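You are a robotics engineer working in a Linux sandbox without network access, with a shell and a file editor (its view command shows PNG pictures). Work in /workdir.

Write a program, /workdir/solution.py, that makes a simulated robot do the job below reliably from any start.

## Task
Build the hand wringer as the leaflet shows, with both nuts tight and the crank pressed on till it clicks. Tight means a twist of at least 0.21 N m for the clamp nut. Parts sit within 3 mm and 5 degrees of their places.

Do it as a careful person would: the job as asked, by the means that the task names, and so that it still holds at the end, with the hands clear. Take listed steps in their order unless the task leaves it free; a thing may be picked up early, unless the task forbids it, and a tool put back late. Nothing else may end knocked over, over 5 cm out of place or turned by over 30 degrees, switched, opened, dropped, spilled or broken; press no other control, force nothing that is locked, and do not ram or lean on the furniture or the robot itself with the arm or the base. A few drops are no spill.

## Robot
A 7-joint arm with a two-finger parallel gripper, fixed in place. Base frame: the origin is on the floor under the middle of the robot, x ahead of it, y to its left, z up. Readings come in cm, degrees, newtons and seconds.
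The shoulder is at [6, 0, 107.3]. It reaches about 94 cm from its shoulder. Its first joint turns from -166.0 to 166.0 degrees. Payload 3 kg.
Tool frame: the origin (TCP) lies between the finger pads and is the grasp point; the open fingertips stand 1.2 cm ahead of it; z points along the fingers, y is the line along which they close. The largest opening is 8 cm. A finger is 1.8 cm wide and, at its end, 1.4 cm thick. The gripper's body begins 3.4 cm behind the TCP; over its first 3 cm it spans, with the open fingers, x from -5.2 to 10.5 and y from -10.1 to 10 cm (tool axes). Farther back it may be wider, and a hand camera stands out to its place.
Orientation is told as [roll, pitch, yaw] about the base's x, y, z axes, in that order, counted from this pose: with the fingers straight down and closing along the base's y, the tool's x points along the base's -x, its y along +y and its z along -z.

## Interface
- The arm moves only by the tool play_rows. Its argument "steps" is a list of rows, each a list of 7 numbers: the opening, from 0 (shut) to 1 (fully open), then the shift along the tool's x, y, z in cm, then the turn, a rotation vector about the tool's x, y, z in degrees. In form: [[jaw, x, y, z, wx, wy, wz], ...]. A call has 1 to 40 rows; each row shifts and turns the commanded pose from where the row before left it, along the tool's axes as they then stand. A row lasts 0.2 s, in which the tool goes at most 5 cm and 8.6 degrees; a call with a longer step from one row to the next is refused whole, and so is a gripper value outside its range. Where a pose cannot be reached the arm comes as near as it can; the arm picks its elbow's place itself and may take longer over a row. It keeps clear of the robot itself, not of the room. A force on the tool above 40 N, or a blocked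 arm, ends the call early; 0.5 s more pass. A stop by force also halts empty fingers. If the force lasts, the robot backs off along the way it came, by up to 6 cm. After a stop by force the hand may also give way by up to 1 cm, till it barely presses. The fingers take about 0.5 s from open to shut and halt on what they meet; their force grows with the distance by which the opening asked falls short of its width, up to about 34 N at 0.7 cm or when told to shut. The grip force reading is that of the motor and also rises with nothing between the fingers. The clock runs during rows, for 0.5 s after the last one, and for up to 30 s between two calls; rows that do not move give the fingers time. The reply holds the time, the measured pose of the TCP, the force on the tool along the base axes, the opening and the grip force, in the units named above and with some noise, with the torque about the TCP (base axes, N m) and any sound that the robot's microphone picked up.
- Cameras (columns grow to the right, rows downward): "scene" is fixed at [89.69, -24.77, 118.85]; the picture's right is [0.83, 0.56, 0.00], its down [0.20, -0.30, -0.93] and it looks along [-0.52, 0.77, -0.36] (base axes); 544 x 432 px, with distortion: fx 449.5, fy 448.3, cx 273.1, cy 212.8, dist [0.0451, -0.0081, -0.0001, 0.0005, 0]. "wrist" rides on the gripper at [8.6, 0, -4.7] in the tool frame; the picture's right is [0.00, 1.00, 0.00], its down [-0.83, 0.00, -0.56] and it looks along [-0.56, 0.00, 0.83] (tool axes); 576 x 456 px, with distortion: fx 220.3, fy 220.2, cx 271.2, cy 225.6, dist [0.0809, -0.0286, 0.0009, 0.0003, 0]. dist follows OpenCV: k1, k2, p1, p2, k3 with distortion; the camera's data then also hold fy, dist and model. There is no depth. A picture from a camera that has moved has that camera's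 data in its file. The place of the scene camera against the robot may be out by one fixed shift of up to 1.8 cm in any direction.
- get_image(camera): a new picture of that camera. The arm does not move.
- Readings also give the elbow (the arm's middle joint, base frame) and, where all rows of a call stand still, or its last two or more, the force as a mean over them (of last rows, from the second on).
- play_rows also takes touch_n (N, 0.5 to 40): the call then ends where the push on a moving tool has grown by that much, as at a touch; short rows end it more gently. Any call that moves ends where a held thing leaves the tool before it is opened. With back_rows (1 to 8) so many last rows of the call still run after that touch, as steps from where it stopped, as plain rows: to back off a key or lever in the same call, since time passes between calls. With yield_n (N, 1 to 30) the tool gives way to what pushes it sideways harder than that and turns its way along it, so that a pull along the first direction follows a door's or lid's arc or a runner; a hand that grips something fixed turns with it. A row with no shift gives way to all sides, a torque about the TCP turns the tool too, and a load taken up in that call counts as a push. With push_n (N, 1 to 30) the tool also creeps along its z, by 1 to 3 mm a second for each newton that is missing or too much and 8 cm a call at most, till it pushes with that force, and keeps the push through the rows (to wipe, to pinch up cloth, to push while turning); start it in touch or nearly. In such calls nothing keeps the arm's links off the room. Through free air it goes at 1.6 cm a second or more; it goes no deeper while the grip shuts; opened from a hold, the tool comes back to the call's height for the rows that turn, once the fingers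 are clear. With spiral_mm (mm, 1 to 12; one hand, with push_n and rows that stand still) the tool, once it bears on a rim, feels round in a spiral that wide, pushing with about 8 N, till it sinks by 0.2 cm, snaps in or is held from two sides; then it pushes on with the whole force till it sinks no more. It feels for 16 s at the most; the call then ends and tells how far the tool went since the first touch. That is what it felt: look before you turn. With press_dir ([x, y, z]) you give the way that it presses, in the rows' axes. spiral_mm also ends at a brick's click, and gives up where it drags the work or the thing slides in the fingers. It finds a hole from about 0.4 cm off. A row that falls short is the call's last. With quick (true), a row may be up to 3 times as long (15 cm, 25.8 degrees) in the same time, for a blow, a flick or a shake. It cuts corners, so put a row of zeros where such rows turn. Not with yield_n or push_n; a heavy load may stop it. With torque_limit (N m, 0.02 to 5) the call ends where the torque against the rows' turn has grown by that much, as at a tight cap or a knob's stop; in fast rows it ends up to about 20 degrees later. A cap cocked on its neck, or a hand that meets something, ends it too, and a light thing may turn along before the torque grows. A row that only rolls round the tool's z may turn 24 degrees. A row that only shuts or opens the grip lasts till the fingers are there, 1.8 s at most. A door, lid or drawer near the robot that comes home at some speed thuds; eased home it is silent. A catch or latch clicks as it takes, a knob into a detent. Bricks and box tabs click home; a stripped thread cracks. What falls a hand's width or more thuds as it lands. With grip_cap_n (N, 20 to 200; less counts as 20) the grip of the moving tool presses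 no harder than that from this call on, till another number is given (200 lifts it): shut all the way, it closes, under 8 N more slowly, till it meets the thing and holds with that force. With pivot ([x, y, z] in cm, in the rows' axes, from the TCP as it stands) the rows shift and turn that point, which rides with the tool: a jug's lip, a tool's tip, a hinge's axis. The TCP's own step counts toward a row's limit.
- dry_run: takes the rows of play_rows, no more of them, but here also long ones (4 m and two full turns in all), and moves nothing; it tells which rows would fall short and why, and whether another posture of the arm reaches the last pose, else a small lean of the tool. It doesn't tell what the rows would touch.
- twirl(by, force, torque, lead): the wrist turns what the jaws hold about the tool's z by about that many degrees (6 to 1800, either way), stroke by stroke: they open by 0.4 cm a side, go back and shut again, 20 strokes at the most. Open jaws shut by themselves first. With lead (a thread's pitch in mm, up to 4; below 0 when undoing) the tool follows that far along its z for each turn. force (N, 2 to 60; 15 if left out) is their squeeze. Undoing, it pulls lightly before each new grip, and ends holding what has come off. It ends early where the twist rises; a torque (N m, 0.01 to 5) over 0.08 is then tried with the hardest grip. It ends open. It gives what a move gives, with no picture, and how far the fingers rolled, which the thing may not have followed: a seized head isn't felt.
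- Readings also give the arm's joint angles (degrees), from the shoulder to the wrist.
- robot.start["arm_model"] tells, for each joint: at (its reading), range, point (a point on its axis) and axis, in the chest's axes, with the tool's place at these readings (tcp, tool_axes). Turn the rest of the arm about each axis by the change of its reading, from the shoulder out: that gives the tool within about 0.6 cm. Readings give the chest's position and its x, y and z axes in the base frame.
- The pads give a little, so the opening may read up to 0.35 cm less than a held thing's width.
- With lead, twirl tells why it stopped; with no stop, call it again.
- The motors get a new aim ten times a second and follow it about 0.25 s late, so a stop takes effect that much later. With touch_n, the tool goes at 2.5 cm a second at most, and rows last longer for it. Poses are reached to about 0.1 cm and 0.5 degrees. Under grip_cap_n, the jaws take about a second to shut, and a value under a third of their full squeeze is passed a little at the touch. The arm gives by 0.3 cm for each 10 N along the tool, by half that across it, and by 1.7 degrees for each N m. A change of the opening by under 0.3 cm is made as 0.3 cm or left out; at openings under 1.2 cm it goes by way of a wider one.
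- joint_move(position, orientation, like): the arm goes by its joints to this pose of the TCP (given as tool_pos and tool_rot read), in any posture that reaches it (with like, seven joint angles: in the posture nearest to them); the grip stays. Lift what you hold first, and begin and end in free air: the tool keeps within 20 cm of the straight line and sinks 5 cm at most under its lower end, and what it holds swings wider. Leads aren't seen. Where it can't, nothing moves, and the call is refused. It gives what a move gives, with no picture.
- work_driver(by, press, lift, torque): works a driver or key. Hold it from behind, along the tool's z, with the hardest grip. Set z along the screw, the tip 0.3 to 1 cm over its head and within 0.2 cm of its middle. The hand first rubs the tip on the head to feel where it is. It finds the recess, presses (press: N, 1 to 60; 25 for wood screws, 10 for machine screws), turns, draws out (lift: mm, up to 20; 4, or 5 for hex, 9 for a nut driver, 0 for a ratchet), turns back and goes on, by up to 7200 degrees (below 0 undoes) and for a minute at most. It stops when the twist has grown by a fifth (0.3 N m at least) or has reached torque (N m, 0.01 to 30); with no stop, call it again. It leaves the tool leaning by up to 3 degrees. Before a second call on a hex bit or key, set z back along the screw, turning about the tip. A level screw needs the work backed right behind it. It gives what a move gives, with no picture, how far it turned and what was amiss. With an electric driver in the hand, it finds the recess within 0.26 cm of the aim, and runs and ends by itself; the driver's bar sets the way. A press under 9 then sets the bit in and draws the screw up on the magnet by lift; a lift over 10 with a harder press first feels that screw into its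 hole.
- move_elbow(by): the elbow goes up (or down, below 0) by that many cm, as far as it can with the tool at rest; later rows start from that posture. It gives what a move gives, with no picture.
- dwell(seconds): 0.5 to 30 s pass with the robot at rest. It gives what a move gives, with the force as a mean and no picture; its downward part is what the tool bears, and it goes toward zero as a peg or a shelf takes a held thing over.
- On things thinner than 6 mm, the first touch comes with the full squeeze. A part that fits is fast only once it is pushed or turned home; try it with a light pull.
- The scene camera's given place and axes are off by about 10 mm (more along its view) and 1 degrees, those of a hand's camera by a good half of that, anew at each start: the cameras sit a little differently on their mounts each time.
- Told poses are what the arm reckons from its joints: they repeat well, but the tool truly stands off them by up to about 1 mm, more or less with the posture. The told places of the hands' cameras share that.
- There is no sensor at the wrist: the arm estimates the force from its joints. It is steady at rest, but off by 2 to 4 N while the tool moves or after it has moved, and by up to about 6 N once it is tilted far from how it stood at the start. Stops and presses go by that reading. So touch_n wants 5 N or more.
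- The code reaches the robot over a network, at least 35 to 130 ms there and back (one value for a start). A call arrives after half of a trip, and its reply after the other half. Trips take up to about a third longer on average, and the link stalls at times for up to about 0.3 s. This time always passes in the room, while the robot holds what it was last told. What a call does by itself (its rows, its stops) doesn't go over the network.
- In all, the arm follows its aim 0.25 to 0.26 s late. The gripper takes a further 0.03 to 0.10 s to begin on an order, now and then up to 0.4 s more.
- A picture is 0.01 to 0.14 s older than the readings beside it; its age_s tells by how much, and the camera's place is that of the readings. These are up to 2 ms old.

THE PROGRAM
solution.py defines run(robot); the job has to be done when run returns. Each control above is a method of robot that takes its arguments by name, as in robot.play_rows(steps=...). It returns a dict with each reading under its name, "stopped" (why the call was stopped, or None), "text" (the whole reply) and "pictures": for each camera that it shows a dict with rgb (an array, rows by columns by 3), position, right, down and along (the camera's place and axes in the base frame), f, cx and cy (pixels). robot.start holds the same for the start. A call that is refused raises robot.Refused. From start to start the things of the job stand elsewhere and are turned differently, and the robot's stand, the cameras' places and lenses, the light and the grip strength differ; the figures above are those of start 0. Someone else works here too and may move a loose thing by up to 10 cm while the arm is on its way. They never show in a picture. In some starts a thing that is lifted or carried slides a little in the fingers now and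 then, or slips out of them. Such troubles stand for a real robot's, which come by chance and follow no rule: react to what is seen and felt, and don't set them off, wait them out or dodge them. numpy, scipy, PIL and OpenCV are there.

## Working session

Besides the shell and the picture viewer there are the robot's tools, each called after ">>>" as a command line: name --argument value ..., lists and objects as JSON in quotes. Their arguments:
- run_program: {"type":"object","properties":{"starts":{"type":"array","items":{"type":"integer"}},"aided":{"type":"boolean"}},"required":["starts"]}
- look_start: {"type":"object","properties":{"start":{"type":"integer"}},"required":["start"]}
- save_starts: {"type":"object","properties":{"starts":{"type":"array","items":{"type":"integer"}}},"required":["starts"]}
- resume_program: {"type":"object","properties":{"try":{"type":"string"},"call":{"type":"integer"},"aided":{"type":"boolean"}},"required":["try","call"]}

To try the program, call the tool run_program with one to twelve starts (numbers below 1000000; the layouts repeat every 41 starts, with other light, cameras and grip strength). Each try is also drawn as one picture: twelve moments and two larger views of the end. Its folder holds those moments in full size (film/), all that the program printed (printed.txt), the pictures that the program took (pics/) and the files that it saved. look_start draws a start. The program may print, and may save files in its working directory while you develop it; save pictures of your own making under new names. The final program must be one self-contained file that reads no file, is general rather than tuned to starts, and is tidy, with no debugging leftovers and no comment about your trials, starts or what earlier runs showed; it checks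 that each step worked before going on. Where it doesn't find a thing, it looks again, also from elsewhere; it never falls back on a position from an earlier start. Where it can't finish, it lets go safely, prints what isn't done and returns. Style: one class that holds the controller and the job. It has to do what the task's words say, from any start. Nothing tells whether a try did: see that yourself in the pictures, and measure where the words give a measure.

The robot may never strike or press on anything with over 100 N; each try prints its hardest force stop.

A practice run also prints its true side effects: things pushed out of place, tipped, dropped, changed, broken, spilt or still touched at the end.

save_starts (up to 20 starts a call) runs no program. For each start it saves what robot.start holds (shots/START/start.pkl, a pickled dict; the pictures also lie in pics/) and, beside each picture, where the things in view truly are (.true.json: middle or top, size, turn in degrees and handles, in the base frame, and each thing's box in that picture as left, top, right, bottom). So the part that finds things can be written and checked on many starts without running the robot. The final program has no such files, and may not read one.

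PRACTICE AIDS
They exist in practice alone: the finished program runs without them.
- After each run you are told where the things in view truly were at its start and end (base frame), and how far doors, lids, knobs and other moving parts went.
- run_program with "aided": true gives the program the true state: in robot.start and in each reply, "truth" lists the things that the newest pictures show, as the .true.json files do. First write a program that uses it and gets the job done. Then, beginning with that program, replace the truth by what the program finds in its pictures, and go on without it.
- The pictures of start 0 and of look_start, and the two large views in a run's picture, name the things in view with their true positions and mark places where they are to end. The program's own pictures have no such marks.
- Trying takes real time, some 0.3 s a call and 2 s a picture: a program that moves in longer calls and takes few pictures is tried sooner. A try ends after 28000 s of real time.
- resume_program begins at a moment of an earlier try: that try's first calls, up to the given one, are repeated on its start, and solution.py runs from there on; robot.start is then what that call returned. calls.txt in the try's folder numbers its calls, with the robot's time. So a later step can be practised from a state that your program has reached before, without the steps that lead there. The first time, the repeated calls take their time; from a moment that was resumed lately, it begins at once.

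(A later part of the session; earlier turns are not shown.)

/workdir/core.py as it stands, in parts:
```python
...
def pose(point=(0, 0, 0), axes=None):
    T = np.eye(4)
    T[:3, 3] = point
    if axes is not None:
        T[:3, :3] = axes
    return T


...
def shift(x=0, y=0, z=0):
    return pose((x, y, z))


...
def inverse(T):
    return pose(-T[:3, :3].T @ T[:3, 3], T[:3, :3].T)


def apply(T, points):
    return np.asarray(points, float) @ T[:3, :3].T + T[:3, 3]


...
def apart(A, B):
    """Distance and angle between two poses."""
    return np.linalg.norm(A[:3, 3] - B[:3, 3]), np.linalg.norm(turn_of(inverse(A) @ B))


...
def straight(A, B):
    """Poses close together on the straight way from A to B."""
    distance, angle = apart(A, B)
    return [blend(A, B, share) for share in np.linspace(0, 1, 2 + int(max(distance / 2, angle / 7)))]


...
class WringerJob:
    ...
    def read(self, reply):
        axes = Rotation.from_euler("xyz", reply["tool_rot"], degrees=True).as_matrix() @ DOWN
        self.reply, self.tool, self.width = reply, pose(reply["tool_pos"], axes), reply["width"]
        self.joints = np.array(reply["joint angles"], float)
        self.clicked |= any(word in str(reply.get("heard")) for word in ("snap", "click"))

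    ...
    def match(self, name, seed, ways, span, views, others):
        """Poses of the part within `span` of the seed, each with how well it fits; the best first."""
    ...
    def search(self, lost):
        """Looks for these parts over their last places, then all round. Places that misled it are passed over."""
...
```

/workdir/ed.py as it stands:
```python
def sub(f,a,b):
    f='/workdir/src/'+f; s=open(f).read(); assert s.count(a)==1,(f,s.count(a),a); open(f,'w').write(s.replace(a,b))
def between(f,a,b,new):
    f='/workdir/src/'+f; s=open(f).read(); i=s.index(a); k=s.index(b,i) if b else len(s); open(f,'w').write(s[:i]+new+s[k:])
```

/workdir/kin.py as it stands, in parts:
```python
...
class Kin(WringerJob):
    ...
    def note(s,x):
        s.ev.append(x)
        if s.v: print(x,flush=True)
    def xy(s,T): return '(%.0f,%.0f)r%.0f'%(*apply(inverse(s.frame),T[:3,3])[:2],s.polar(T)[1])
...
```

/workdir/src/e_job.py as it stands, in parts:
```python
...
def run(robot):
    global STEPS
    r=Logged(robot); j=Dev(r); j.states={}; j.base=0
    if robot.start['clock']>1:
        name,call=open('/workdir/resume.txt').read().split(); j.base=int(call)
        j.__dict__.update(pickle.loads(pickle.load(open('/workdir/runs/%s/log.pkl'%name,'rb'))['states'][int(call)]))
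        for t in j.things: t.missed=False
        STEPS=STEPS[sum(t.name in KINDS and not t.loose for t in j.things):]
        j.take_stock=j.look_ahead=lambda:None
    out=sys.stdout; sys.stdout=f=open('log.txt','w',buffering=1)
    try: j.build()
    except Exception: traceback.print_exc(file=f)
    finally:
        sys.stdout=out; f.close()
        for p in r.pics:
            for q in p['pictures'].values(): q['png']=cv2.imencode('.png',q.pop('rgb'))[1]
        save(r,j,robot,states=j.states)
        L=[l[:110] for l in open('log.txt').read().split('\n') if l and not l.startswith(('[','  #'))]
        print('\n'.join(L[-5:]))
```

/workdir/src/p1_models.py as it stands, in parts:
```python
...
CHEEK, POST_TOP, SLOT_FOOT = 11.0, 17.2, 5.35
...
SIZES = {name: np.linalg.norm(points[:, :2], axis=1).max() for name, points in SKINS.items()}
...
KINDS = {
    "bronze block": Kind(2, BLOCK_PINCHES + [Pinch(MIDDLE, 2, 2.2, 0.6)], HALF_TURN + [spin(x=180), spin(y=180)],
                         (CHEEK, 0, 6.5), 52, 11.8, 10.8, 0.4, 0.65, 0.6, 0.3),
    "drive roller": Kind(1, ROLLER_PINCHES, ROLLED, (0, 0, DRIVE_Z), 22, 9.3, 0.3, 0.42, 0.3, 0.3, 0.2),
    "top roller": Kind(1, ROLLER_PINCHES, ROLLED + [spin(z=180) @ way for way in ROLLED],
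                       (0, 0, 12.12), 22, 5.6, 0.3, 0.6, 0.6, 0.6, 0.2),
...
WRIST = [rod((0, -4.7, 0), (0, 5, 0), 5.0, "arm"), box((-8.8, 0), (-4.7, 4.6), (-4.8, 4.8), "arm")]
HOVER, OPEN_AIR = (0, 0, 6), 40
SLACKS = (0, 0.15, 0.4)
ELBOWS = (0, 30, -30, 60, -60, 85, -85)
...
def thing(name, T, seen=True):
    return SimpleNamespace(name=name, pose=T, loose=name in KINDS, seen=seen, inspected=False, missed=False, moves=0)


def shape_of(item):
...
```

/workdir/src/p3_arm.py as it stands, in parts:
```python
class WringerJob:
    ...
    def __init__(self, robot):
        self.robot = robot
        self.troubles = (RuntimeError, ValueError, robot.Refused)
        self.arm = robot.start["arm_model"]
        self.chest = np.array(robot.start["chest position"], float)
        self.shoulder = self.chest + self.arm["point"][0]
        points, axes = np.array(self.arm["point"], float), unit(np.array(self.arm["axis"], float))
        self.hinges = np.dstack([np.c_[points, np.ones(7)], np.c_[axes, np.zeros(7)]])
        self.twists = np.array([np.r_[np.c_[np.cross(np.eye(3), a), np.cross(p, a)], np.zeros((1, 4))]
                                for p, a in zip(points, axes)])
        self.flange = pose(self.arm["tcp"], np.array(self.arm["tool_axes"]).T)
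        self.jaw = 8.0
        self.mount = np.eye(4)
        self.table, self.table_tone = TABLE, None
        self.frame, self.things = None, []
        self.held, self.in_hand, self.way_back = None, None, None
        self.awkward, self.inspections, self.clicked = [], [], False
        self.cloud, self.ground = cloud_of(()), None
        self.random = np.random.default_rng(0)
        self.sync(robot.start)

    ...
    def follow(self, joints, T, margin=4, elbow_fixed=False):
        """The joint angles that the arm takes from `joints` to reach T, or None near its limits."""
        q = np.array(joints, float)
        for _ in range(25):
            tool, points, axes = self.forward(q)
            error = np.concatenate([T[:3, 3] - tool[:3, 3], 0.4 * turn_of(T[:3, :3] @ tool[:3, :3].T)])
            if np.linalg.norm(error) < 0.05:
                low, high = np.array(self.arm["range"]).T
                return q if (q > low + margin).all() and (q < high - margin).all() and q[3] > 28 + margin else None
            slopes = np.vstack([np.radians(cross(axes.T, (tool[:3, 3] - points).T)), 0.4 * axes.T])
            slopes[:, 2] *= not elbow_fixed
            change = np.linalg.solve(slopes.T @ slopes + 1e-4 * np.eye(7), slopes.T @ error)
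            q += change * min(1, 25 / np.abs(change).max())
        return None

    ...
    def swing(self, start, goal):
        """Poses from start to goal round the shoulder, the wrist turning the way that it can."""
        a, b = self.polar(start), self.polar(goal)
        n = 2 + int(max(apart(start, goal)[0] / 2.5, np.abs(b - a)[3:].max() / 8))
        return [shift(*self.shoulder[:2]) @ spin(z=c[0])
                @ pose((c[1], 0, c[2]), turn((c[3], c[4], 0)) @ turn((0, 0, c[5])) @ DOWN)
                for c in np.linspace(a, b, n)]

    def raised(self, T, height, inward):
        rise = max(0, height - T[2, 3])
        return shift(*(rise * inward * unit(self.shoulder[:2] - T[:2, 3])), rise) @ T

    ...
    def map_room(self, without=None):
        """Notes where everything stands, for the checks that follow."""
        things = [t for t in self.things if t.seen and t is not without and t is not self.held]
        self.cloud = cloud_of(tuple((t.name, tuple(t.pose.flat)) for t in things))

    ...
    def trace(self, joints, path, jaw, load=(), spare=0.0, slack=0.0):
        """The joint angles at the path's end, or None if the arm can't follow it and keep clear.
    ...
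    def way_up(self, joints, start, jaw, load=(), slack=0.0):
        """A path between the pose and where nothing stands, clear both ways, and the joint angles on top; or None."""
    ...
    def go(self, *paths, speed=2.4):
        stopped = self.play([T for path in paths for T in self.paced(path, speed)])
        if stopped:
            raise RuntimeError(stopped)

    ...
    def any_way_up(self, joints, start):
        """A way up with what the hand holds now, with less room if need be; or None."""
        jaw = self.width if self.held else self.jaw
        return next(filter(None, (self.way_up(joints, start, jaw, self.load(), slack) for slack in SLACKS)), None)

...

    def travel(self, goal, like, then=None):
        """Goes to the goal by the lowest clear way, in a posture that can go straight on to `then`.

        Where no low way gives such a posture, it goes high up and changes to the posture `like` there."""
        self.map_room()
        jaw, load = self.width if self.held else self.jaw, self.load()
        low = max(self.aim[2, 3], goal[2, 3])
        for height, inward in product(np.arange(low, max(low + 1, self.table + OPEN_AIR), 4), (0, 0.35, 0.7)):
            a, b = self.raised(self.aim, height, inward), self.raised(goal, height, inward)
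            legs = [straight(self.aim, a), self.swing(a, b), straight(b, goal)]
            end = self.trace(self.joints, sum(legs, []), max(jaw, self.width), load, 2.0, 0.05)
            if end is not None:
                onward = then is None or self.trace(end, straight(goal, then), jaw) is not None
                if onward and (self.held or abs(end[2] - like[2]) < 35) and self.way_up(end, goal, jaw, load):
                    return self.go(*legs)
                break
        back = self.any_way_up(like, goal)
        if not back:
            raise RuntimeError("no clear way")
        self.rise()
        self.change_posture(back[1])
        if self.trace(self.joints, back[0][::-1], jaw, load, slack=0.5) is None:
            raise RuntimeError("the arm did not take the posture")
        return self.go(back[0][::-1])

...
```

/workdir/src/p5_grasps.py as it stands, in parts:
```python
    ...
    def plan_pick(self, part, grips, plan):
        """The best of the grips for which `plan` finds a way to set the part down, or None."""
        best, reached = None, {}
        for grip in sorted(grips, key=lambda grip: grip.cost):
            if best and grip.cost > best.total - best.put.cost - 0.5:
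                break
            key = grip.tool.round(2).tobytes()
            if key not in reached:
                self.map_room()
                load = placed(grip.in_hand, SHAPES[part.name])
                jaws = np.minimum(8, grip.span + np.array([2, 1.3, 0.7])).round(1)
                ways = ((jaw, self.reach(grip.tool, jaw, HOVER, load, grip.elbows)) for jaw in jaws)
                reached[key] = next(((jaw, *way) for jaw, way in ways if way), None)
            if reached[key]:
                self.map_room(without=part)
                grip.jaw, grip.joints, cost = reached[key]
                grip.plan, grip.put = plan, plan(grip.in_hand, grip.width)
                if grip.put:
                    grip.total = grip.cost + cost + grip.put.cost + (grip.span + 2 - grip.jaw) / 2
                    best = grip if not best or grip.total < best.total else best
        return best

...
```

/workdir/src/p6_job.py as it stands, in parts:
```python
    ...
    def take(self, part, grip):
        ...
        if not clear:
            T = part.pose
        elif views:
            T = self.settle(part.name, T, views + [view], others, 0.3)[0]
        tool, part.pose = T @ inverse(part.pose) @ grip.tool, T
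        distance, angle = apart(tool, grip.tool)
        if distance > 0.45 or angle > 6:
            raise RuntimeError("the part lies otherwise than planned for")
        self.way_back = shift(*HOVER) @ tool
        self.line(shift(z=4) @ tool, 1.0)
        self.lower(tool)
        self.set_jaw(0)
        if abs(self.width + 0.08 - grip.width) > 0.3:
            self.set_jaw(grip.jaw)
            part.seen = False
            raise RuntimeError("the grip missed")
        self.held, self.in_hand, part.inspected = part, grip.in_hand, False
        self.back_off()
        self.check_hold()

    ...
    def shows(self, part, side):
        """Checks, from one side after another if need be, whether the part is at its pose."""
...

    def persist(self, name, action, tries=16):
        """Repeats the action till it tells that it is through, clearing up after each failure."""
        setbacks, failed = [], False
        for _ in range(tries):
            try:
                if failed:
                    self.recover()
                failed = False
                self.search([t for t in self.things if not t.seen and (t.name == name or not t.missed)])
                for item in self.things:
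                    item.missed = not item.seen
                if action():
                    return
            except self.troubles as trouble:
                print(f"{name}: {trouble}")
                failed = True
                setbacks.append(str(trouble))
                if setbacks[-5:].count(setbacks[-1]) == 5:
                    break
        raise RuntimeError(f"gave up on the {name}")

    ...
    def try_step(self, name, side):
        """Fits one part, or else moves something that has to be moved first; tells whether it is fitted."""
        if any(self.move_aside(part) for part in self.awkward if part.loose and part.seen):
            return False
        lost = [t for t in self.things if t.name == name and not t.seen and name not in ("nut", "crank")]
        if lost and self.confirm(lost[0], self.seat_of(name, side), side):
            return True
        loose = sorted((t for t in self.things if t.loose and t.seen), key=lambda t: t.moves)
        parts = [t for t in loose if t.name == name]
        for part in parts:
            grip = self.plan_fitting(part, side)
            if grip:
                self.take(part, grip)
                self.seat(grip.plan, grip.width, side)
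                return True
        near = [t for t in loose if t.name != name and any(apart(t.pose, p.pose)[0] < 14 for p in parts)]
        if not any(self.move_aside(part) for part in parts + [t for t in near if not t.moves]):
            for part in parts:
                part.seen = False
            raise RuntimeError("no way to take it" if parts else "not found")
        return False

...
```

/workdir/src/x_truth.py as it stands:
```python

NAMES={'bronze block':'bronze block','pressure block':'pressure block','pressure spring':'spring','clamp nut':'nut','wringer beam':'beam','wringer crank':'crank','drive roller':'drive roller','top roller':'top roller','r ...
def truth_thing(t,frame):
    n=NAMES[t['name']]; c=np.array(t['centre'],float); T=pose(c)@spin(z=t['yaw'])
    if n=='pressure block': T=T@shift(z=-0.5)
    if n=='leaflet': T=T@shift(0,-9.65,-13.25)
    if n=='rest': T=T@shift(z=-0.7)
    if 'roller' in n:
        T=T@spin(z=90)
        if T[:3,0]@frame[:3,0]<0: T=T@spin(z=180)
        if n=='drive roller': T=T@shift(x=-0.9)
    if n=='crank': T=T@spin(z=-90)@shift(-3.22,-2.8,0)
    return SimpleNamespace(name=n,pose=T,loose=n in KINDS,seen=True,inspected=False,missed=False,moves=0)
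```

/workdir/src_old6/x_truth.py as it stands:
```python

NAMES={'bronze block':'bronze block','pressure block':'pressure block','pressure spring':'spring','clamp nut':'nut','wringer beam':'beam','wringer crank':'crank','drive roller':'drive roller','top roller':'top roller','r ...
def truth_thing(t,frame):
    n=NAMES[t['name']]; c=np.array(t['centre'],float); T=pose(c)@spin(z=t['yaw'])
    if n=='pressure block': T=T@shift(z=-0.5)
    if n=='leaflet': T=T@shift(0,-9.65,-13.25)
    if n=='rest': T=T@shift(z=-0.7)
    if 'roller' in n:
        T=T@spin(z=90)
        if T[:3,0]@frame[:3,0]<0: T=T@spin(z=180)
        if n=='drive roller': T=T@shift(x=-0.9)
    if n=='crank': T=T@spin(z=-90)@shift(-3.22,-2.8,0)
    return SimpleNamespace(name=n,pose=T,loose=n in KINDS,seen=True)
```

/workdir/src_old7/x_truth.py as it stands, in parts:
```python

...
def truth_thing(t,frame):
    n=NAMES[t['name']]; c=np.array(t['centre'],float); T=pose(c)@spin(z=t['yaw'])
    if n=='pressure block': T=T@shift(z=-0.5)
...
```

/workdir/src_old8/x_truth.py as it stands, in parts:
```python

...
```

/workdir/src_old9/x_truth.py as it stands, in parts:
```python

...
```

```bash
cd /workdir && ls runs/040_start72 runs/040_start65; cut -c1-200 runs/040_start72/log.txt | head -60; echo; cut -c1-260 runs/040_start65/log.txt | tail -25; echo; cut -c1-200 runs/*_start31/log.txt | head -20
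```

```text
runs/040_start65:
calls.txt
film
film.png
log.pkl
log.txt
pics
printed.txt
solution.py

runs/040_start72:
calls.txt
film
film.png
log.pkl
log.txt
pics
printed.txt
solution.py
[15 29] frame [ 45.988  52.958  73.998  -0.002   0.001 -45.093] mount [-0.616  0.125 -0.524 -0.652  0.16   0.895] unseen []
[15 29] awkward ['bronze block', 'pressure block'] cpu 40
[15 29] STEP bronze block call 15
[15 29] take pressure block [ 8.7 11.9  0.9] lean 5 w 3.0 jaw 8.0 q3 -42 plan_setting_down cpu 80
[19 68]   fit settle 1 [ 0.05  0.03 -0.    0.    0.    0.29] q0.88
[24 77]   hold w 2.95 truth-est (tool) [ 0.02  0.18 -0.03] tilt2
  #27 play_rows {'steps': 16} t 86.9 p [61.58, 31.35, 88.9] [0.1, 0.1, 135.1] F [0.4, -0.9, -1.1] M [0.12, -0.03, -0.04] w 0.0 30.0 q [27, 28, 2, 107, -2, 45, -104] heard: thud stopped in row 12: the 
bronze block: stopped in row 12: the held thing left the tool; the commanded pose is now the measured one
[31 97] inspect pressure block [39.6 19.5  1.5] tilt 90
[37 108]    pose_at views 3
[37 108]    -> True [39.65 19.98  0.92] tilt 90 truth-est [-0.1   0.08 -0.01] tilt90
[37 108] take bronze block [ 25.9 -14.1   1.1] lean 0 w 1.9 jaw 3.9 q3 0 plan_seating cpu 109
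[39 141]   fit settle 1 [ 0.06  0.04  0.   -0.   -0.   -0.26] q0.89
[44 148]   hold w 1.82 truth-est (tool) [-0.08 -0.02  0.02] tilt0
[46 153]   hold w 1.82 truth-est (tool) [ 0.02  0.08 -0.04] tilt0
  #50 play_rows {'steps': 3} t 164.8 p [53.75, 45.21, 90.51] [0.0, -0.1, 44.7] F [2.4, 0.4, 0.2] M [0.04, 0.09, 0.03] w 2.73 0.1 q [44, 30, 0, 102, 0, 48, -2] heard: thud thud
[52 167]   painted 67 0.77
[52 167]   seated truth-seat [-0.13  0.06  0.  ] tilt0
[52 167] STEP bronze block call 52
bronze block: no way to take it
[56 204] inspect bronze block [-11.7  11.7   1.1] tilt 0
[62 222]    pose_at views 3
[62 222]    -> True [-11.82  11.71   1.08] tilt 0 truth-est [-0.03 -0.02  0.02] tilt0
bronze block: no way to take it
[66 259] inspect bronze block [-11.7  11.7   1.1] tilt 0
[72 277]    pose_at views 3
[72 277]    -> True [-11.82  11.7    1.08] tilt 0 truth-est [-0.03 -0.02  0.02] tilt0
bronze block: no way to take it
[76 314] inspect bronze block [-11.7  11.7   1.1] tilt 0
[82 332]    pose_at views 3
[82 332]    -> True [-11.8   11.71   1.09] tilt 0 truth-est [-0.05 -0.02  0.02] tilt0
bronze block: no way to take it
[111 424]   painted 128 0.00
[113 434]   painted 129 0.00
[115 438]   painted 139 0.00
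[117 441]   painted 21 0.00
[117 441]   seated truth-seat [-0.85 11.69 -5.4 ] tilt0
bronze block: not found
[121 447] inspect bronze block [-11.7  11.7   1.1] tilt 0
[127 465]    pose_at views 3
[127 465]    -> True [-11.81  11.7    1.08] tilt 0 truth-est [-0.04 -0.02  0.02] tilt0
bronze block: no way to take it
[131 502] inspect bronze block [-11.7  11.7   1.1] tilt 0
[137 520]    pose_at views 3
[137 520]    -> True [-11.78  11.71   1.08] tilt 0 truth-est [-0.07 -0.02  0.02] tilt0
bronze block: no way to take it
[141 557] inspect bronze block [-11.7  11.7   1.1] tilt 0
[147 575]    pose_at views 3
[147 575]    -> True [-11.81  11.69   1.09] tilt 0 truth-est [-0.04 -0.01  0.01] tilt0
bronze block: no way to take it
[176 666]   painted 130 0.00
[178 676]   painted 128 0.00
[180 680]   painted 136 0.00
[182 683]   painted 22 0.00
[182 683]   seated truth-seat [-0.85 11.69 -5.4 ] tilt0
bronze block: not found
[186 689] inspect bronze block [-11.7  11.7   1.1] tilt 0
[192 706]    pose_at views 3
[192 706]    -> True [-11.79  11.71   1.08] tilt 0 truth-est [-0.06 -0.02  0.02] tilt0
bronze block: no way to take it

[63 142]   painted 16 0.09
[65 146]   painted 133 0.88
[65 146]   seated truth-seat [-0.02 -0.09  0.  ] tilt0
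[65 146] STEP bronze block call 65
[65 146] take bronze block [-36.5 -12.7   1.1] lean 0 w 1.9 jaw 3.9 q3 -0 plan_seating cpu 42
[67 154]   fit settle 1 [ 0.1  -0.03 -0.   -0.   -0.    0.61] q0.86
[72 162]   hold w 1.84 truth-est (tool) [-0.05 -0.07 -0.07] tilt0
[74 168]   hold w 1.84 truth-est (tool) [-0.08  0.01 -0.06] tilt0
[77 175]   touch 6 at [-10.95  -0.04  18.1 ] F [-0.4 -1.7  1. ]
  #81 play_rows {'steps': 3} t 182.5 p [27.58, 64.28, 90.82] [0.0, -0.1, 45.0] F [-1.3, -0.3, 1.8] M [-0.08, -0.11, 0.24] w 2.75 0.0 q [74, 33, -3, 96, 2, 51, 25] heard: thud thud
[83 184]   painted 12 0.54
[85 188]   painted 131 0.90
[85 188]   seated truth-seat [-0.01  0.    0.  ] tilt0
[85 188] STEP drive roller call 85
[85 188] take drive roller [-10.7  -9.8   2.7] lean 0 w 3.8 jaw 5.8 q3 -67 plan_seating cpu 55
drive roller: it found no way there; nothing moved
[91 208] take drive roller [-10.7  -9.8   2.7] lean 0 w 3.8 jaw 5.8 q3 -67 plan_seating cpu 67
drive roller: it found no way there; nothing moved
[99 234] take drive roller [-10.7  -9.8   2.7] lean 0 w 3.8 jaw 5.8 q3 -67 plan_seating cpu 80
drive roller: it found no way there; nothing moved
[107 260] take drive roller [-10.7  -9.8   2.7] lean 0 w 3.8 jaw 5.8 q3 -67 plan_seating cpu 92
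drive roller: it found no way there; nothing moved
[115 285] take drive roller [-10.7  -9.8   2.7] lean 0 w 3.8 jaw 5.8 q3 -67 plan_seating cpu 102
drive roller: it found no way there; nothing moved
Stopped: gave up on the drive roller. Not fitted: drive roller, top roller, pressure block, pressure block, spring, spring, beam, nut, nut, crank.

[12 24] frame [ 45.839  53.092  74.004  -0.002   0.001 -44.903] mount [ 0.703 -0.2   -0.451 -0.208  0.049 -0.186] unseen []
[12 24] awkward ['bronze block', 'pressure block'] cpu 29
[12 24] STEP bronze block call 12
[12 24] take pressure block [ 8.8 11.9  0.9] lean 5 w 3.0 jaw 8.0 q3 -42 plan_setting_down cpu 55
[16 64]   fit settle 1 [-0.01 -0.07 -0.    0.    0.    0.26] q0.89
[21 71]   fit check_hold 1 [-0.12 -0.03 -0.02 -1.95 -1.9   0.25] q0.68
[21 71]   hold w 2.98 truth-est (tool) [-0.12 -0.13 -0.18] tilt1
[25 82]   fit check_hold 1 [-0.09 -0.04 -0.08 -2.35 -1.34  0.29] q0.89
[25 82]   hold w 2.98 truth-est (tool) [-0.01 -0.06 -0.16] tilt4
[29 89] take bronze block [ 25.9 -14.    1.1] lean 0 w 1.9 jaw 3.9 q3 0 plan_seating cpu 67
[31 103]   fit settle 1 [ 0.04 -0.06  0.   -0.    0.    0.28] q0.89
[36 110]   fit check_hold 1 [-0.04  0.01  0.   -0.19  1.48  0.05] q0.87
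[36 110]   hold w 1.82 truth-est (tool) [-0.05 -0.06 -0.01] tilt0
[38 115]   fit check_hold 1 [-0.04  0.02  0.04 -0.14 -0.5   0.07] q0.78
[38 115]   hold w 1.82 truth-est (tool) [-0.15 -0.15  0.09] tilt0
[41 122]   touch 6 at [11.02 -0.06 18.19] F [-1.3 -1.3  2.2]
[44 126]   touch 6 at [11.1  -0.14 18.1 ] F [-1.1 -0.8  1.5]
[47 130]   touch 6 at [11.   -0.15 18.11] F [-1.  -0.4 -0. ]
  #51 play_rows {'steps': 3} t 136.8 p [53.55, 45.04, 90.78] [0.0, 0.0, 45.1] F [-2.0, 0.0, 2.8] M [0.09, -0.16, -0.02] w 2.75 0.0 q [47, 29, -4, 103, 3, 48, -3] heard: thud thud
[53 139]   painted 80 0.85
```

```bash
cd /workdir && for f in runs/03[4-9]_*/log.txt runs/040_*/log.txt; do grep -H "held thing left" $f | grep "#" | sed -e 's/runs.//' -e 's/.log.txt//' -e "s/F \[.*q \[[^]]*\]//" | cut -c1-170; done; cat runs/040_start57/printed.txt | head -20; cat kin.py
```

```text
034_start15:  #532 play_rows {'steps': 16} t 1140.2 p [10.77, 52.76, 107.9] [0.4, -31.1, 134.7]  heard: thud stopped in row 4: the held thing left the tool; the commanded
035_start12:  #21 play_rows {'steps': 26} t 56.1 p [71.41, -20.6, 95.22] [0.2, -0.1, 113.3]  heard: thud stopped in row 8: the held thing left the tool; the commanded pos
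035_start15:  #23 play_rows {'steps': 6} t 71.7 p [26.99, 72.42, 80.9] [-0.2, -7.2, 25.7]  stopped in row 5: the held thing left the tool; the commanded pose is now the m
035_start15:  #131 play_rows {'steps': 32} t 310.9 p [62.94, 39.69, 96.12] [-0.2, 0.0, 73.3]  heard: thud stopped in row 12: the held thing left the tool; the commanded p
035_start20:  #188 play_rows {'steps': 20} t 438.7 p [37.11, 58.14, 93.51] [0.3, 0.0, -161.7]  heard: thud stopped in row 7: the held thing left the tool; the commanded p
035_start22:  #192 play_rows {'steps': 25} t 457.4 p [29.37, 50.74, 96.42] [0.1, -0.3, 158.1]  heard: thud stopped in row 16: the held thing left the tool; the commanded 
035_start23:  #122 play_rows {'steps': 18} t 292.0 p [23.31, 52.91, 91.68] [0.1, 0.1, 45.0]  heard: thud stopped in row 6: the held thing left the tool; the commanded pos
035_start23:  #168 play_rows {'steps': 26} t 411.4 p [24.28, 54.02, 82.69] [9.0, 6.3, 99.9]  stopped in row 9: the held thing left the tool; the commanded pose is now the
039_start34:  #276 play_rows {'steps': 6} t 939.4 p [59.84, 36.17, 81.37] [0.0, -0.1, 59.0]  stopped in row 6: the held thing left the tool; the commanded pose is now the
039_start34:  #301 play_rows {'steps': 40} t 998.1 p [57.11, 35.05, 86.95] [-0.1, 0.0, 50.0]  stopped in row 5: the held thing left the tool; the commanded pose is now th
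040_start57:  #18 play_rows {'steps': 7} t 60.3 p [59.41, 22.05, 81.84] [0.3, 0.0, 61.6]  stopped in row 7: the held thing left the tool; the commanded pose is now the me
040_start57:  #37 play_rows {'steps': 26} t 109.2 p [39.42, 42.7, 96.43] [0.2, 0.1, 49.6]  heard: thud stopped in row 24: the held thing left the tool; the commanded pose
040_start57:  #80 play_rows {'steps': 21} t 190.1 p [60.61, 16.28, 81.66] [23.6, -19.2, 45.1]  stopped in row 6: the held thing left the tool; the commanded pose is now t
040_start57:  #237 play_rows {'steps': 22} t 506.6 p [43.17, 41.57, 96.39] [-0.1, 0.1, 45.1]  heard: thud stopped in row 22: the held thing left the tool; the commanded p
040_start60:  #154 play_rows {'steps': 30} t 366.6 p [52.1, -36.2, 96.45] [0.3, 6.4, 55.0]  heard: thud stopped in row 19: the held thing left the tool; the commanded pos
040_start60:  #289 play_rows {'steps': 27, 'touch_n': 6} t 1043.3 p [35.54, -50.02, 82.75] [-0.1, -0.1, 44.8]  stopped in row 9: the held thing left the tool; the command
040_start60:  #312 play_rows {'steps': 8} t 1096.9 p [34.74, -50.96, 82.92] [-0.2, -14.1, 44.9]  stopped in row 8: the held thing left the tool; the commanded pose is now
040_start72:  #27 play_rows {'steps': 16} t 86.9 p [61.58, 31.35, 88.9] [0.1, 0.1, 135.1]  heard: thud stopped in row 12: the held thing left the tool; the commanded pose
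bronze block: something is in the way
bronze block: something is in the way
bronze block: something is in the way
bronze block: something is in the way
Stopped: gave up on the bronze block. Not fitted: bronze block, bronze block, drive roller, top roller, pressu
"""offline kinematic rehearsal: true layout, no pictures, no contact"""
import os; os.environ['OMP_NUM_THREADS']=os.environ['OPENBLAS_NUM_THREADS']='1'
from sv import *
import time,traceback
cv2.setNumThreads(1)
exec(open('src/x_truth.py').read())
D=pickle.load(open('layouts.pkl','rb'))
class Bot:
    class Refused(Exception): pass
    def __init__(s,S): s.start=S
    def reply(s,T,q,**k):
        return {'tool_pos':T[:3,3],'tool_rot':Rotation.from_matrix(T[:3,:3]@DOWN).as_euler('xyz',degrees=True),'width':s.job.width,'joint angles':q,'stopped':None,'text':'rose to the torque',**k}
    def joint_move(s,position,orientation,like):
        T=pose(position,Rotation.from_euler('xyz',orientation,degrees=True).as_matrix()@DOWN); s.job.jm+=1
        q=s.job.follow(like,T,0)
        if q is None: raise s.Refused('joint_move')
        g=min(s.job.arm_gap(x,s.job.width,s.job.load()) for x in np.linspace(s.job.joints,q,12))
        if g<2.9: s.job.note('!jmgap%.1f'%g)
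        return s.reply(T,q)
    def twirl(s,by,**k):
        T=s.job.tool; q=s.job.joints
        for a in np.linspace(0,np.random.uniform(-60,60),6):
            q2=s.job.follow(q,T@spin(z=a))
            if q2 is not None: q,T2=q2,T@spin(z=a)
        s.turned=0 if by==360 and getattr(s,'turned',0)>2000 else getattr(s,'turned',0); s.turned+=by
        return s.reply(T2,q,text='rose to the torque' if s.turned>2000 else '')
class Kin(WringerJob):
    def __init__(s,n,verbose=False):
        S,F,m=D[n]; b=Bot(S); b.job=s; super().__init__(b); s.n=n; s.F=F; s.m=m; s.jm=0; s.ev=[]; s.v=verbose; s.gripw=None; s.rows=0
    def note(s,x):
        s.ev.append(x)
        if s.v: print(x,flush=True)
    def xy(s,T): return '(%.0f,%.0f)r%.0f'%(*apply(inverse(s.frame),T[:3,3])[:2],s.polar(T)[1])
    def play(s,poses,**k):
        for T in poses:
            q=s.follow(s.joints,T,0); s.rows+=1
            if q is None:
                s.note('!SHORT@'+traceback.extract_stack()[-3].name); return 'the arm fell short'
            s.joints,s.tool,s.aim=q,T,T
        s.width=s.jaw if s.jaw>0 or s.gripw is None else s.gripw-.08
        s.clicked=True
    def look(s,camera='wrist'): return True
    def settle(s,name,T,*a): return T,1
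    def notice_changes(s,v): return False
    def check_hold(s): pass
    def search(s,lost): pass
    def confirm(s,part,seat,side):
        part.pose,part.loose=seat,False
        spot=apply(inverse(s.frame),part.pose[:3,3])
        if part.name in('bronze block',): next(s.views_round([(spot,h,62,24) for h in (55*side,-55*side,0)]))
        return True
    def take(s,part,grip):
        s.gripw=grip.width
        s.note('%s%s%s'%(part.name[:3],'' if lean(grip.tool)<20 and abs(grip.joints[2])<20 else '[l%.0f e%.0f]'%(lean(grip.tool),grip.joints[2]),'' if grip.plan.func.__name__=='plan_seating' else '>'+s.xy(part.pose)))
        if grip.span>grip.width: s.note('ROUGH%.1f'%grip.cost)
        super().take(part,grip)
    def hang_crank(s):
        c=next(t for t in s.things if t.name=='crank'); T=c.pose; super().hang_crank()
        if c.pose is T: s.note('!nohang')
        return True
    def take_stock(s):
        s.line(s.raised(s.aim,s.table+36,0),3); s.frame=F=s.F
        s.look_from_above(F[:3,3],bearing(F[:3,3]-s.shoulder),68,44)
        k=len(list(s.views_round(SURVEY)))
        if k<5: s.note('!views%d'%k)
        s.things=[thing('frame',F)]+[truth_thing(t,F) for t in s.m]; have=[t.name for t in s.things]
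        if 'rest' not in have:
            a,b=(t for t in s.things if t.name.endswith('roller'))
            s.things.append(thing('rest',pose((*(a.pose+b.pose)[:2,3]/2,74),a.pose[:3,:3])))
        if 'leaflet' not in have:
            ys=[(apply(inverse(F)@t.pose,SKINS[t.name])) for t in s.things if t.loose]; P=np.vstack(ys); P=P[abs(P[:,0])<22]
            s.things.append(thing('leaflet',F@shift(0,max(17.5,P[:,1].max()+2.5))))
        s.map_room(); P=s.cloud.data[1:]; s.ground=cv2.convexHull(P[P[:,2]<76.5,:2].astype(np.float32))
    def persist(s,what,action,tries=10):
        def act():
            try: return action()
            except (RuntimeError,s.robot.Refused) as e:
                st=[f.name for f in traceback.extract_tb(e.__traceback__)]
                s.note('!%s@%s'%(str(e).replace(' ','_'),st[-2] if st[-1] in('travel','line','go') else st[-1]))
                if 'no way to take' in str(e):
                    s.note(' '.join(s.xy(t.pose) for t in s.things if t.name==what and t.loose))
                    pickle.dump({k:v for k,v in s.__dict__.items() if k!='robot'},open('/tmp/stuck%d.pkl'%s.n,'wb'))
                    raise KeyboardInterrupt
                if s.ev.count(s.ev[-1])>2: raise KeyboardInterrupt
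                raise
        super().persist(what,act,6)
def one(n,verbose=False):
    import io,contextlib
    np.random.seed(n); t=time.process_time(); j=Kin(n,verbose); f=io.StringIO()
    try:
        with contextlib.redirect_stdout(sys.stdout if verbose else f): j.build()
    except KeyboardInterrupt: pass
    except Exception: j.note(traceback.format_exc())
    ok='is built' in f.getvalue()
    return '%2d %s %3.0fs jm%d %s'%(n,'ok  ' if ok else 'FAIL',time.process_time()-t,j.jm,' '.join(e for e in j.ev if len(e)>3))
if __name__=='__main__':
    from multiprocessing import Pool
    ns=[int(a) for a in sys.argv[1:]] or range(41)
    with Pool(2) as p:
        for r in p.imap(one,ns): print(r,flush=True)
```

```bash
cd /workdir && cat > /tmp/slips.py <<'E'
import glob,re,os,collections
takes=collections.Counter()
for f in sorted(glob.glob('runs/*/log.txt')):
    last=None; L=open(f).read().split('\n')
    for i,l in enumerate(L):
        m=re.match(r'\[(\d+) \d+\] take ([a-z ]+) \[(.*?)\]',l)
        if m: last=m.group(2),m.group(3); takes[m.group(2)]+=1
        if 'held thing left' in l and l.startswith('  #'):
            z=re.search(r' p \[(.*?)\]',l).group(1).split(',')[2]
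            nxt=next((x for x in L[i:] if '   -> ' in x),'')
            print(f[5:-8],last,'z %.0f'%(float(z)-74),nxt[nxt.find('->'):][:45])
print(takes)
E
python3 /tmp/slips.py
```

```text
028_start8 ('bronze block', '  4.3 -24.7   1.1') z 7 
031_start10 ('bronze block', '-6.3 10.3  1.1') z 39 
031_start2 ('pressure block', '-9.  10.8  0.9') z 24 
032_start10 ('bronze block', '-6.3 10.3  1.1') z 14 -> True [-12.77 -20.5    1.09] tilt 0 truth-e
032_start10 ('crank', '-23.   -0.4   1. ') z 26 -> True [-15.71   8.08   1.  ] tilt 0 truth-e
032_start2 ('spring', ' 14.1 -16.4   1.2') z 22 -> True [  8.46 -11.28   0.73] tilt 90 truth-
033_start12 ('bronze block', '-38.3 -18.3   1.1') z 8 -> True [-42.58 -14.76   1.07] tilt 0 truth-e
033_start12 ('bronze block', '-42.6 -14.8   1.1') z 7 -> True [-42.54 -14.68   1.08] tilt 0 truth-e
034_start15 ('pressure block', '-27.1   2.8   0.8') z 34 
035_start12 ('bronze block', '30.5 11.4  1.1') z 21 -> True [30.61 11.42  1.1 ] tilt 0 truth-est 
035_start15 ('crank', '-23.4   5.6   1. ') z 7 -> True [-23.44   5.17   0.99] tilt 0 truth-e
035_start15 ('pressure block', '28.1  8.2  0.9') z 22 -> True [29.01 14.23  0.89] tilt 90 truth-est
035_start20 ('spring', ' 5.1 12.4  1.2') z 20 -> True [ 5.36 12.49  1.19] tilt 0 truth-est 
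035_start22 ('spring', '-40.   -8.    1.2') z 22 -> True [-32.94  -4.47   2.32] tilt 2 truth-e
035_start23 ('pressure block', '-26.   -6.    0.9') z 18 -> True [-19.07  -2.02   1.49] tilt 90 truth-
035_start23 ('pressure block', '-26.1  -4.3   1.6') z 9 -> True [-36.89   0.19   0.86] tilt 91 truth-
039_start34 ('crank', '-26.8   0.1   1. ') z 7 -> True [-27.76   0.66   1.  ] tilt 0 truth-e
039_start34 ('crank', '-27.8   0.7   1. ') z 13 -> True [-24.15  -5.06   1.01] tilt 0 truth-e
040_start57 ('bronze block', '36.4 -2.3  1.1') z 8 -> True [42.87 -5.27  0.89] tilt 90 truth-est
040_start57 ('bronze block', '-11.4 -25.1   1.1') z 22 -> True [36.38 -7.29  0.88] tilt 90 truth-est
040_start57 ('bronze block', '42.9 -5.3  0.9') z 8 -> True [36.38 -7.29  0.88] tilt 90 truth-est
040_start57 ('bronze block', '34.  -8.   1.1') z 22 -> True [23.15 -2.18  1.07] tilt 0 truth-est 
040_start60 ('spring', ' 9.2 12.2  1.2') z 22 -> True [0.59 8.11 1.2 ] tilt 0 truth-est [-0
040_start60 ('crank', '-28.6   3.9   1. ') z 9 -> True [20.25  0.06  0.99] tilt 0 truth-est 
040_start60 ('crank', '20.2  0.1  1. ') z 9 -> True [21.42 -3.76  1.  ] tilt 0 truth-est 
040_start72 ('pressure block', ' 8.7 11.9  0.9') z 15 -> True [39.65 19.98  0.92] tilt 90 truth-est
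Counter({'bronze block': 169, 'pressure block': 138, 'nut': 131, 'spring': 111, 'crank': 80, 'drive roller': 54, 'top roller': 51, 'beam': 41})
```

```bash
cd /workdir && cat > /tmp/edit1.py <<'E'
from ed import *
sub('p1_models.py','''    return SimpleNamespace(name=name, pose=T, loose=name in KINDS, seen=seen, inspected=False, missed=False, moves=0)
''','''    return SimpleNamespace(name=name, pose=T, loose=name in KINDS, seen=seen, inspected=False, missed=False,
                           moves=0, failed_grips=[])
''')
sub('p1_models.py','''HOVER, OPEN_AIR = (0, 0, 6), 40
''','''HOVER, OPEN_AIR, SWIVEL = (0, 0, 6), 40, 142
''')
sub('p3_arm.py','''        self.flange = pose(self.arm["tcp"], np.array(self.arm["tool_axes"]).T)
''','''        self.flange = pose(self.arm["tcp"], np.array(self.arm["tool_axes"]).T)
        self.limits = np.array(self.arm["range"], float)
        self.limits[0] = self.limits[0].clip(-SWIVEL, SWIVEL)
''')
sub('p3_arm.py','''                low, high = np.array(self.arm["range"]).T
''','''                low, high = self.limits.T
''')
between('p3_arm.py','    def travel(self','        back = self.any_way_up(like, goal)','''    def low_ways(self, goal):
        """Ways on which a small part stays just over the table, round the frame's front, till it is by the goal."""
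        start, end = (apply(inverse(self.frame), T[:3, 3]) for T in (self.aim, goal))
        for count, room, height in product((1, 2, 3), (12, 15, 18), start[2] + np.array([0, 3])):
            near, far = np.sign([start[0], end[0]]) * (CHEEK + room)
            spots = [(near, -room), (far, -room), (far if end[2] > POST_TOP else end[0], end[1])][-count:]
            stops = [pose(apply(self.frame, (*spot, height)), goal[:3, :3]) for spot in spots]
            first, last = self.raised(self.aim, self.table + height, 0), self.raised(stops[-1], goal[2, 3], 0)
            yield [straight(self.aim, first), *map(self.swing, [first, *stops], stops),
                   straight(stops[-1], last), straight(last, goal)]

    def direct_ways(self, goal):
        """Ways up, across and down to the goal, the lowest first."""
        low = max(self.aim[2, 3], goal[2, 3])
        for height, inward in product(np.arange(low, max(low + 1, self.table + OPEN_AIR), 4), (0, 0.35, 0.7)):
            a, b = self.raised(self.aim, height, inward), self.raised(goal, height, inward)
            yield [straight(self.aim, a), self.swing(a, b), straight(b, goal)]

    def travel(self, goal, like, then=None):
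        """Goes to the goal by the lowest clear way, in a posture that can go straight on to `then`.

        Where no low way gives such a posture, it goes high up and changes to the posture `like` there."""
        self.map_room()
        jaw, load = self.width if self.held else self.jaw, self.load()
        keep_low = self.held and SIZES[self.held.name] < 9 and self.aim[2, 3] < self.table + 12
        for ways in (self.low_ways(goal) if keep_low else (), self.direct_ways(goal)):
            for legs in ways:
                end = self.trace(self.joints, sum(legs, []), max(jaw, self.width), load, 2.0, 0.05)
                if end is not None:
                    onward = then is None or self.trace(end, straight(goal, then), jaw) is not None
                    if onward and (self.held or abs(end[2] - like[2]) < 35) and self.way_up(end, goal, jaw, load):
                        return self.go(*legs)
                    break
''')
sub('p5_grasps.py','''            key = grip.tool.round(2).tobytes()
            if key not in reached:
''','''            key = grip.tool.round(2).tobytes()
            if sum(apart(T, grip.tool)[0] < 1.2 and abs(T[:3, 1] @ grip.tool[:3, 1]) > 0.87
                   for T in part.failed_grips) > 1:
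                continue
            if key not in reached:
''')
sub('p6_job.py','''        self.way_back = shift(*HOVER) @ tool
''','''        self.way_back = shift(*HOVER) @ tool
        part.failed_grips.append(tool)
''')
sub('p6_job.py','''        self.held, self.in_hand, part.inspected = part, grip.in_hand, False
''','''        self.held, self.in_hand, part.inspected, part.failed_grips = part, grip.in_hand, False, []
''')
sub('p6_job.py','''            for part in parts:
                part.seen = False
''','''            for part in parts:
                part.seen, part.failed_grips = False, []
''')
sub('p6_job.py','''                self.search([t for t in self.things if not t.seen and (t.name == name or not t.missed)])
                for item in self.things:
                    item.missed = not item.seen
''','''                self.find_lost(name)
''')
sub('p6_job.py','''    def persist(self''','''    def find_lost(self, name):
        """Looks for the lost parts of that name, and for others that it has not looked for in vain before."""
        for wanted in (name, None, None):
            lost = [t for t in self.things if not t.seen and (t.name == wanted or not t.missed)]
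            self.search(lost)
            for part in lost:
                part.missed = not part.seen

    def persist(self''')
sub('x_truth.py','missed=False,moves=0','missed=False,moves=0,failed_grips=[]')
sub('e_job.py','for t in j.things: t.missed=False','for t in j.things: t.missed=False; t.failed_grips=[]')
E
PYTHONPATH=. python3 /tmp/edit1.py && ./mk.sh x_lib.py x_truth.py e_job.py && python3 - <<'E'
s=open('/workdir/kin.py').read()
s=s.replace("    def take(s,part,grip):\n","""    def shows(s,part,side): return True
    def low_ways(s,goal):
        for i,w in enumerate(super().low_ways(goal)): s.way='L%d'%i; yield w
    def direct_ways(s,goal):
        for i,w in enumerate(super().direct_ways(goal)): s.way='D%d'%i; yield w
    def change_posture(s,q): s.way='JM'; super().change_posture(q)
    def travel(s,*a):
        x=s.xy(s.aim); super().travel(*a)
        if s.held and (s.way[0]=='J' or SIZES[s.held.name]<9): s.note('%s:%s'%(s.held.name[:2],s.way)+(x if s.way[0]!='L' else ''))
    def take(s,part,grip):
""")
open('/workdir/kin.py','w').write(s)
E
time python3 kin.py 0 16 24 31
```

```text
 0 ok    79s jm5 pre[l27 e0]>(-16,10)r79 ROUGH10.4 pr:D12(-16,10)r79 br:D0(-26,-22)r56 br:D0(20,-18)r49 pr:L2 pr:D1(26,-4)r64 spr[l0 e-62] sp:JM(7,13)r78 spr[l0 e64] sp:D2(20,4)r71 nu:L2 nut[l35 e-1]>(15,11)r77 nu:JM(15,11)r77 nu:D2(28,-6)r63 cra>(-24,-1)r73
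16 ok    27s jm3 br:L9 br:D3(36,-2)r58 pr:L2 pre[l0 e34]>(-1,9)r66 pr:D12(-1,9)r66 pr:D1(26,-8)r49 sp:L8 sp:D1(19,-1)r55 nu:L2 nu:D3(29,2)r60 cra>(-25,0)r69
24 ok    52s jm7 pre[l7 e63]>(-7,10)r75 pr:D12(-7,10)r75 br:D1(-36,-13)r74 br:D0(27,8)r69 dri[l7 e-36] pr:L2 pr:D1(26,-6)r55 spr[l0 e34] sp:L2 sp:D0(10,-13)r49 nu:L2 nu:D0(39,8)r71 cra>(-26,2)r77
31 ok    87s jm4 pre[l8 e-46]>(9,12)r78 ROUGH6.2 pr:JM(8,12)r78 bro[l27 e4]>(-12,12)r80 ROUGH21.8 br:D9(-11,10)r78 br:L2 br:L2 pr:D0(-21,-15)r59 pr:D1(26,-4)r64 sp:L2 spr[l28 e-0] sp:D3(17,-1)r65 nu:L2 nut>(24,9)r77 nu:L0 nu:D2(26,-8)r60
real	2m47.453s
user	4m6.164s
sys	0m0.133s
```

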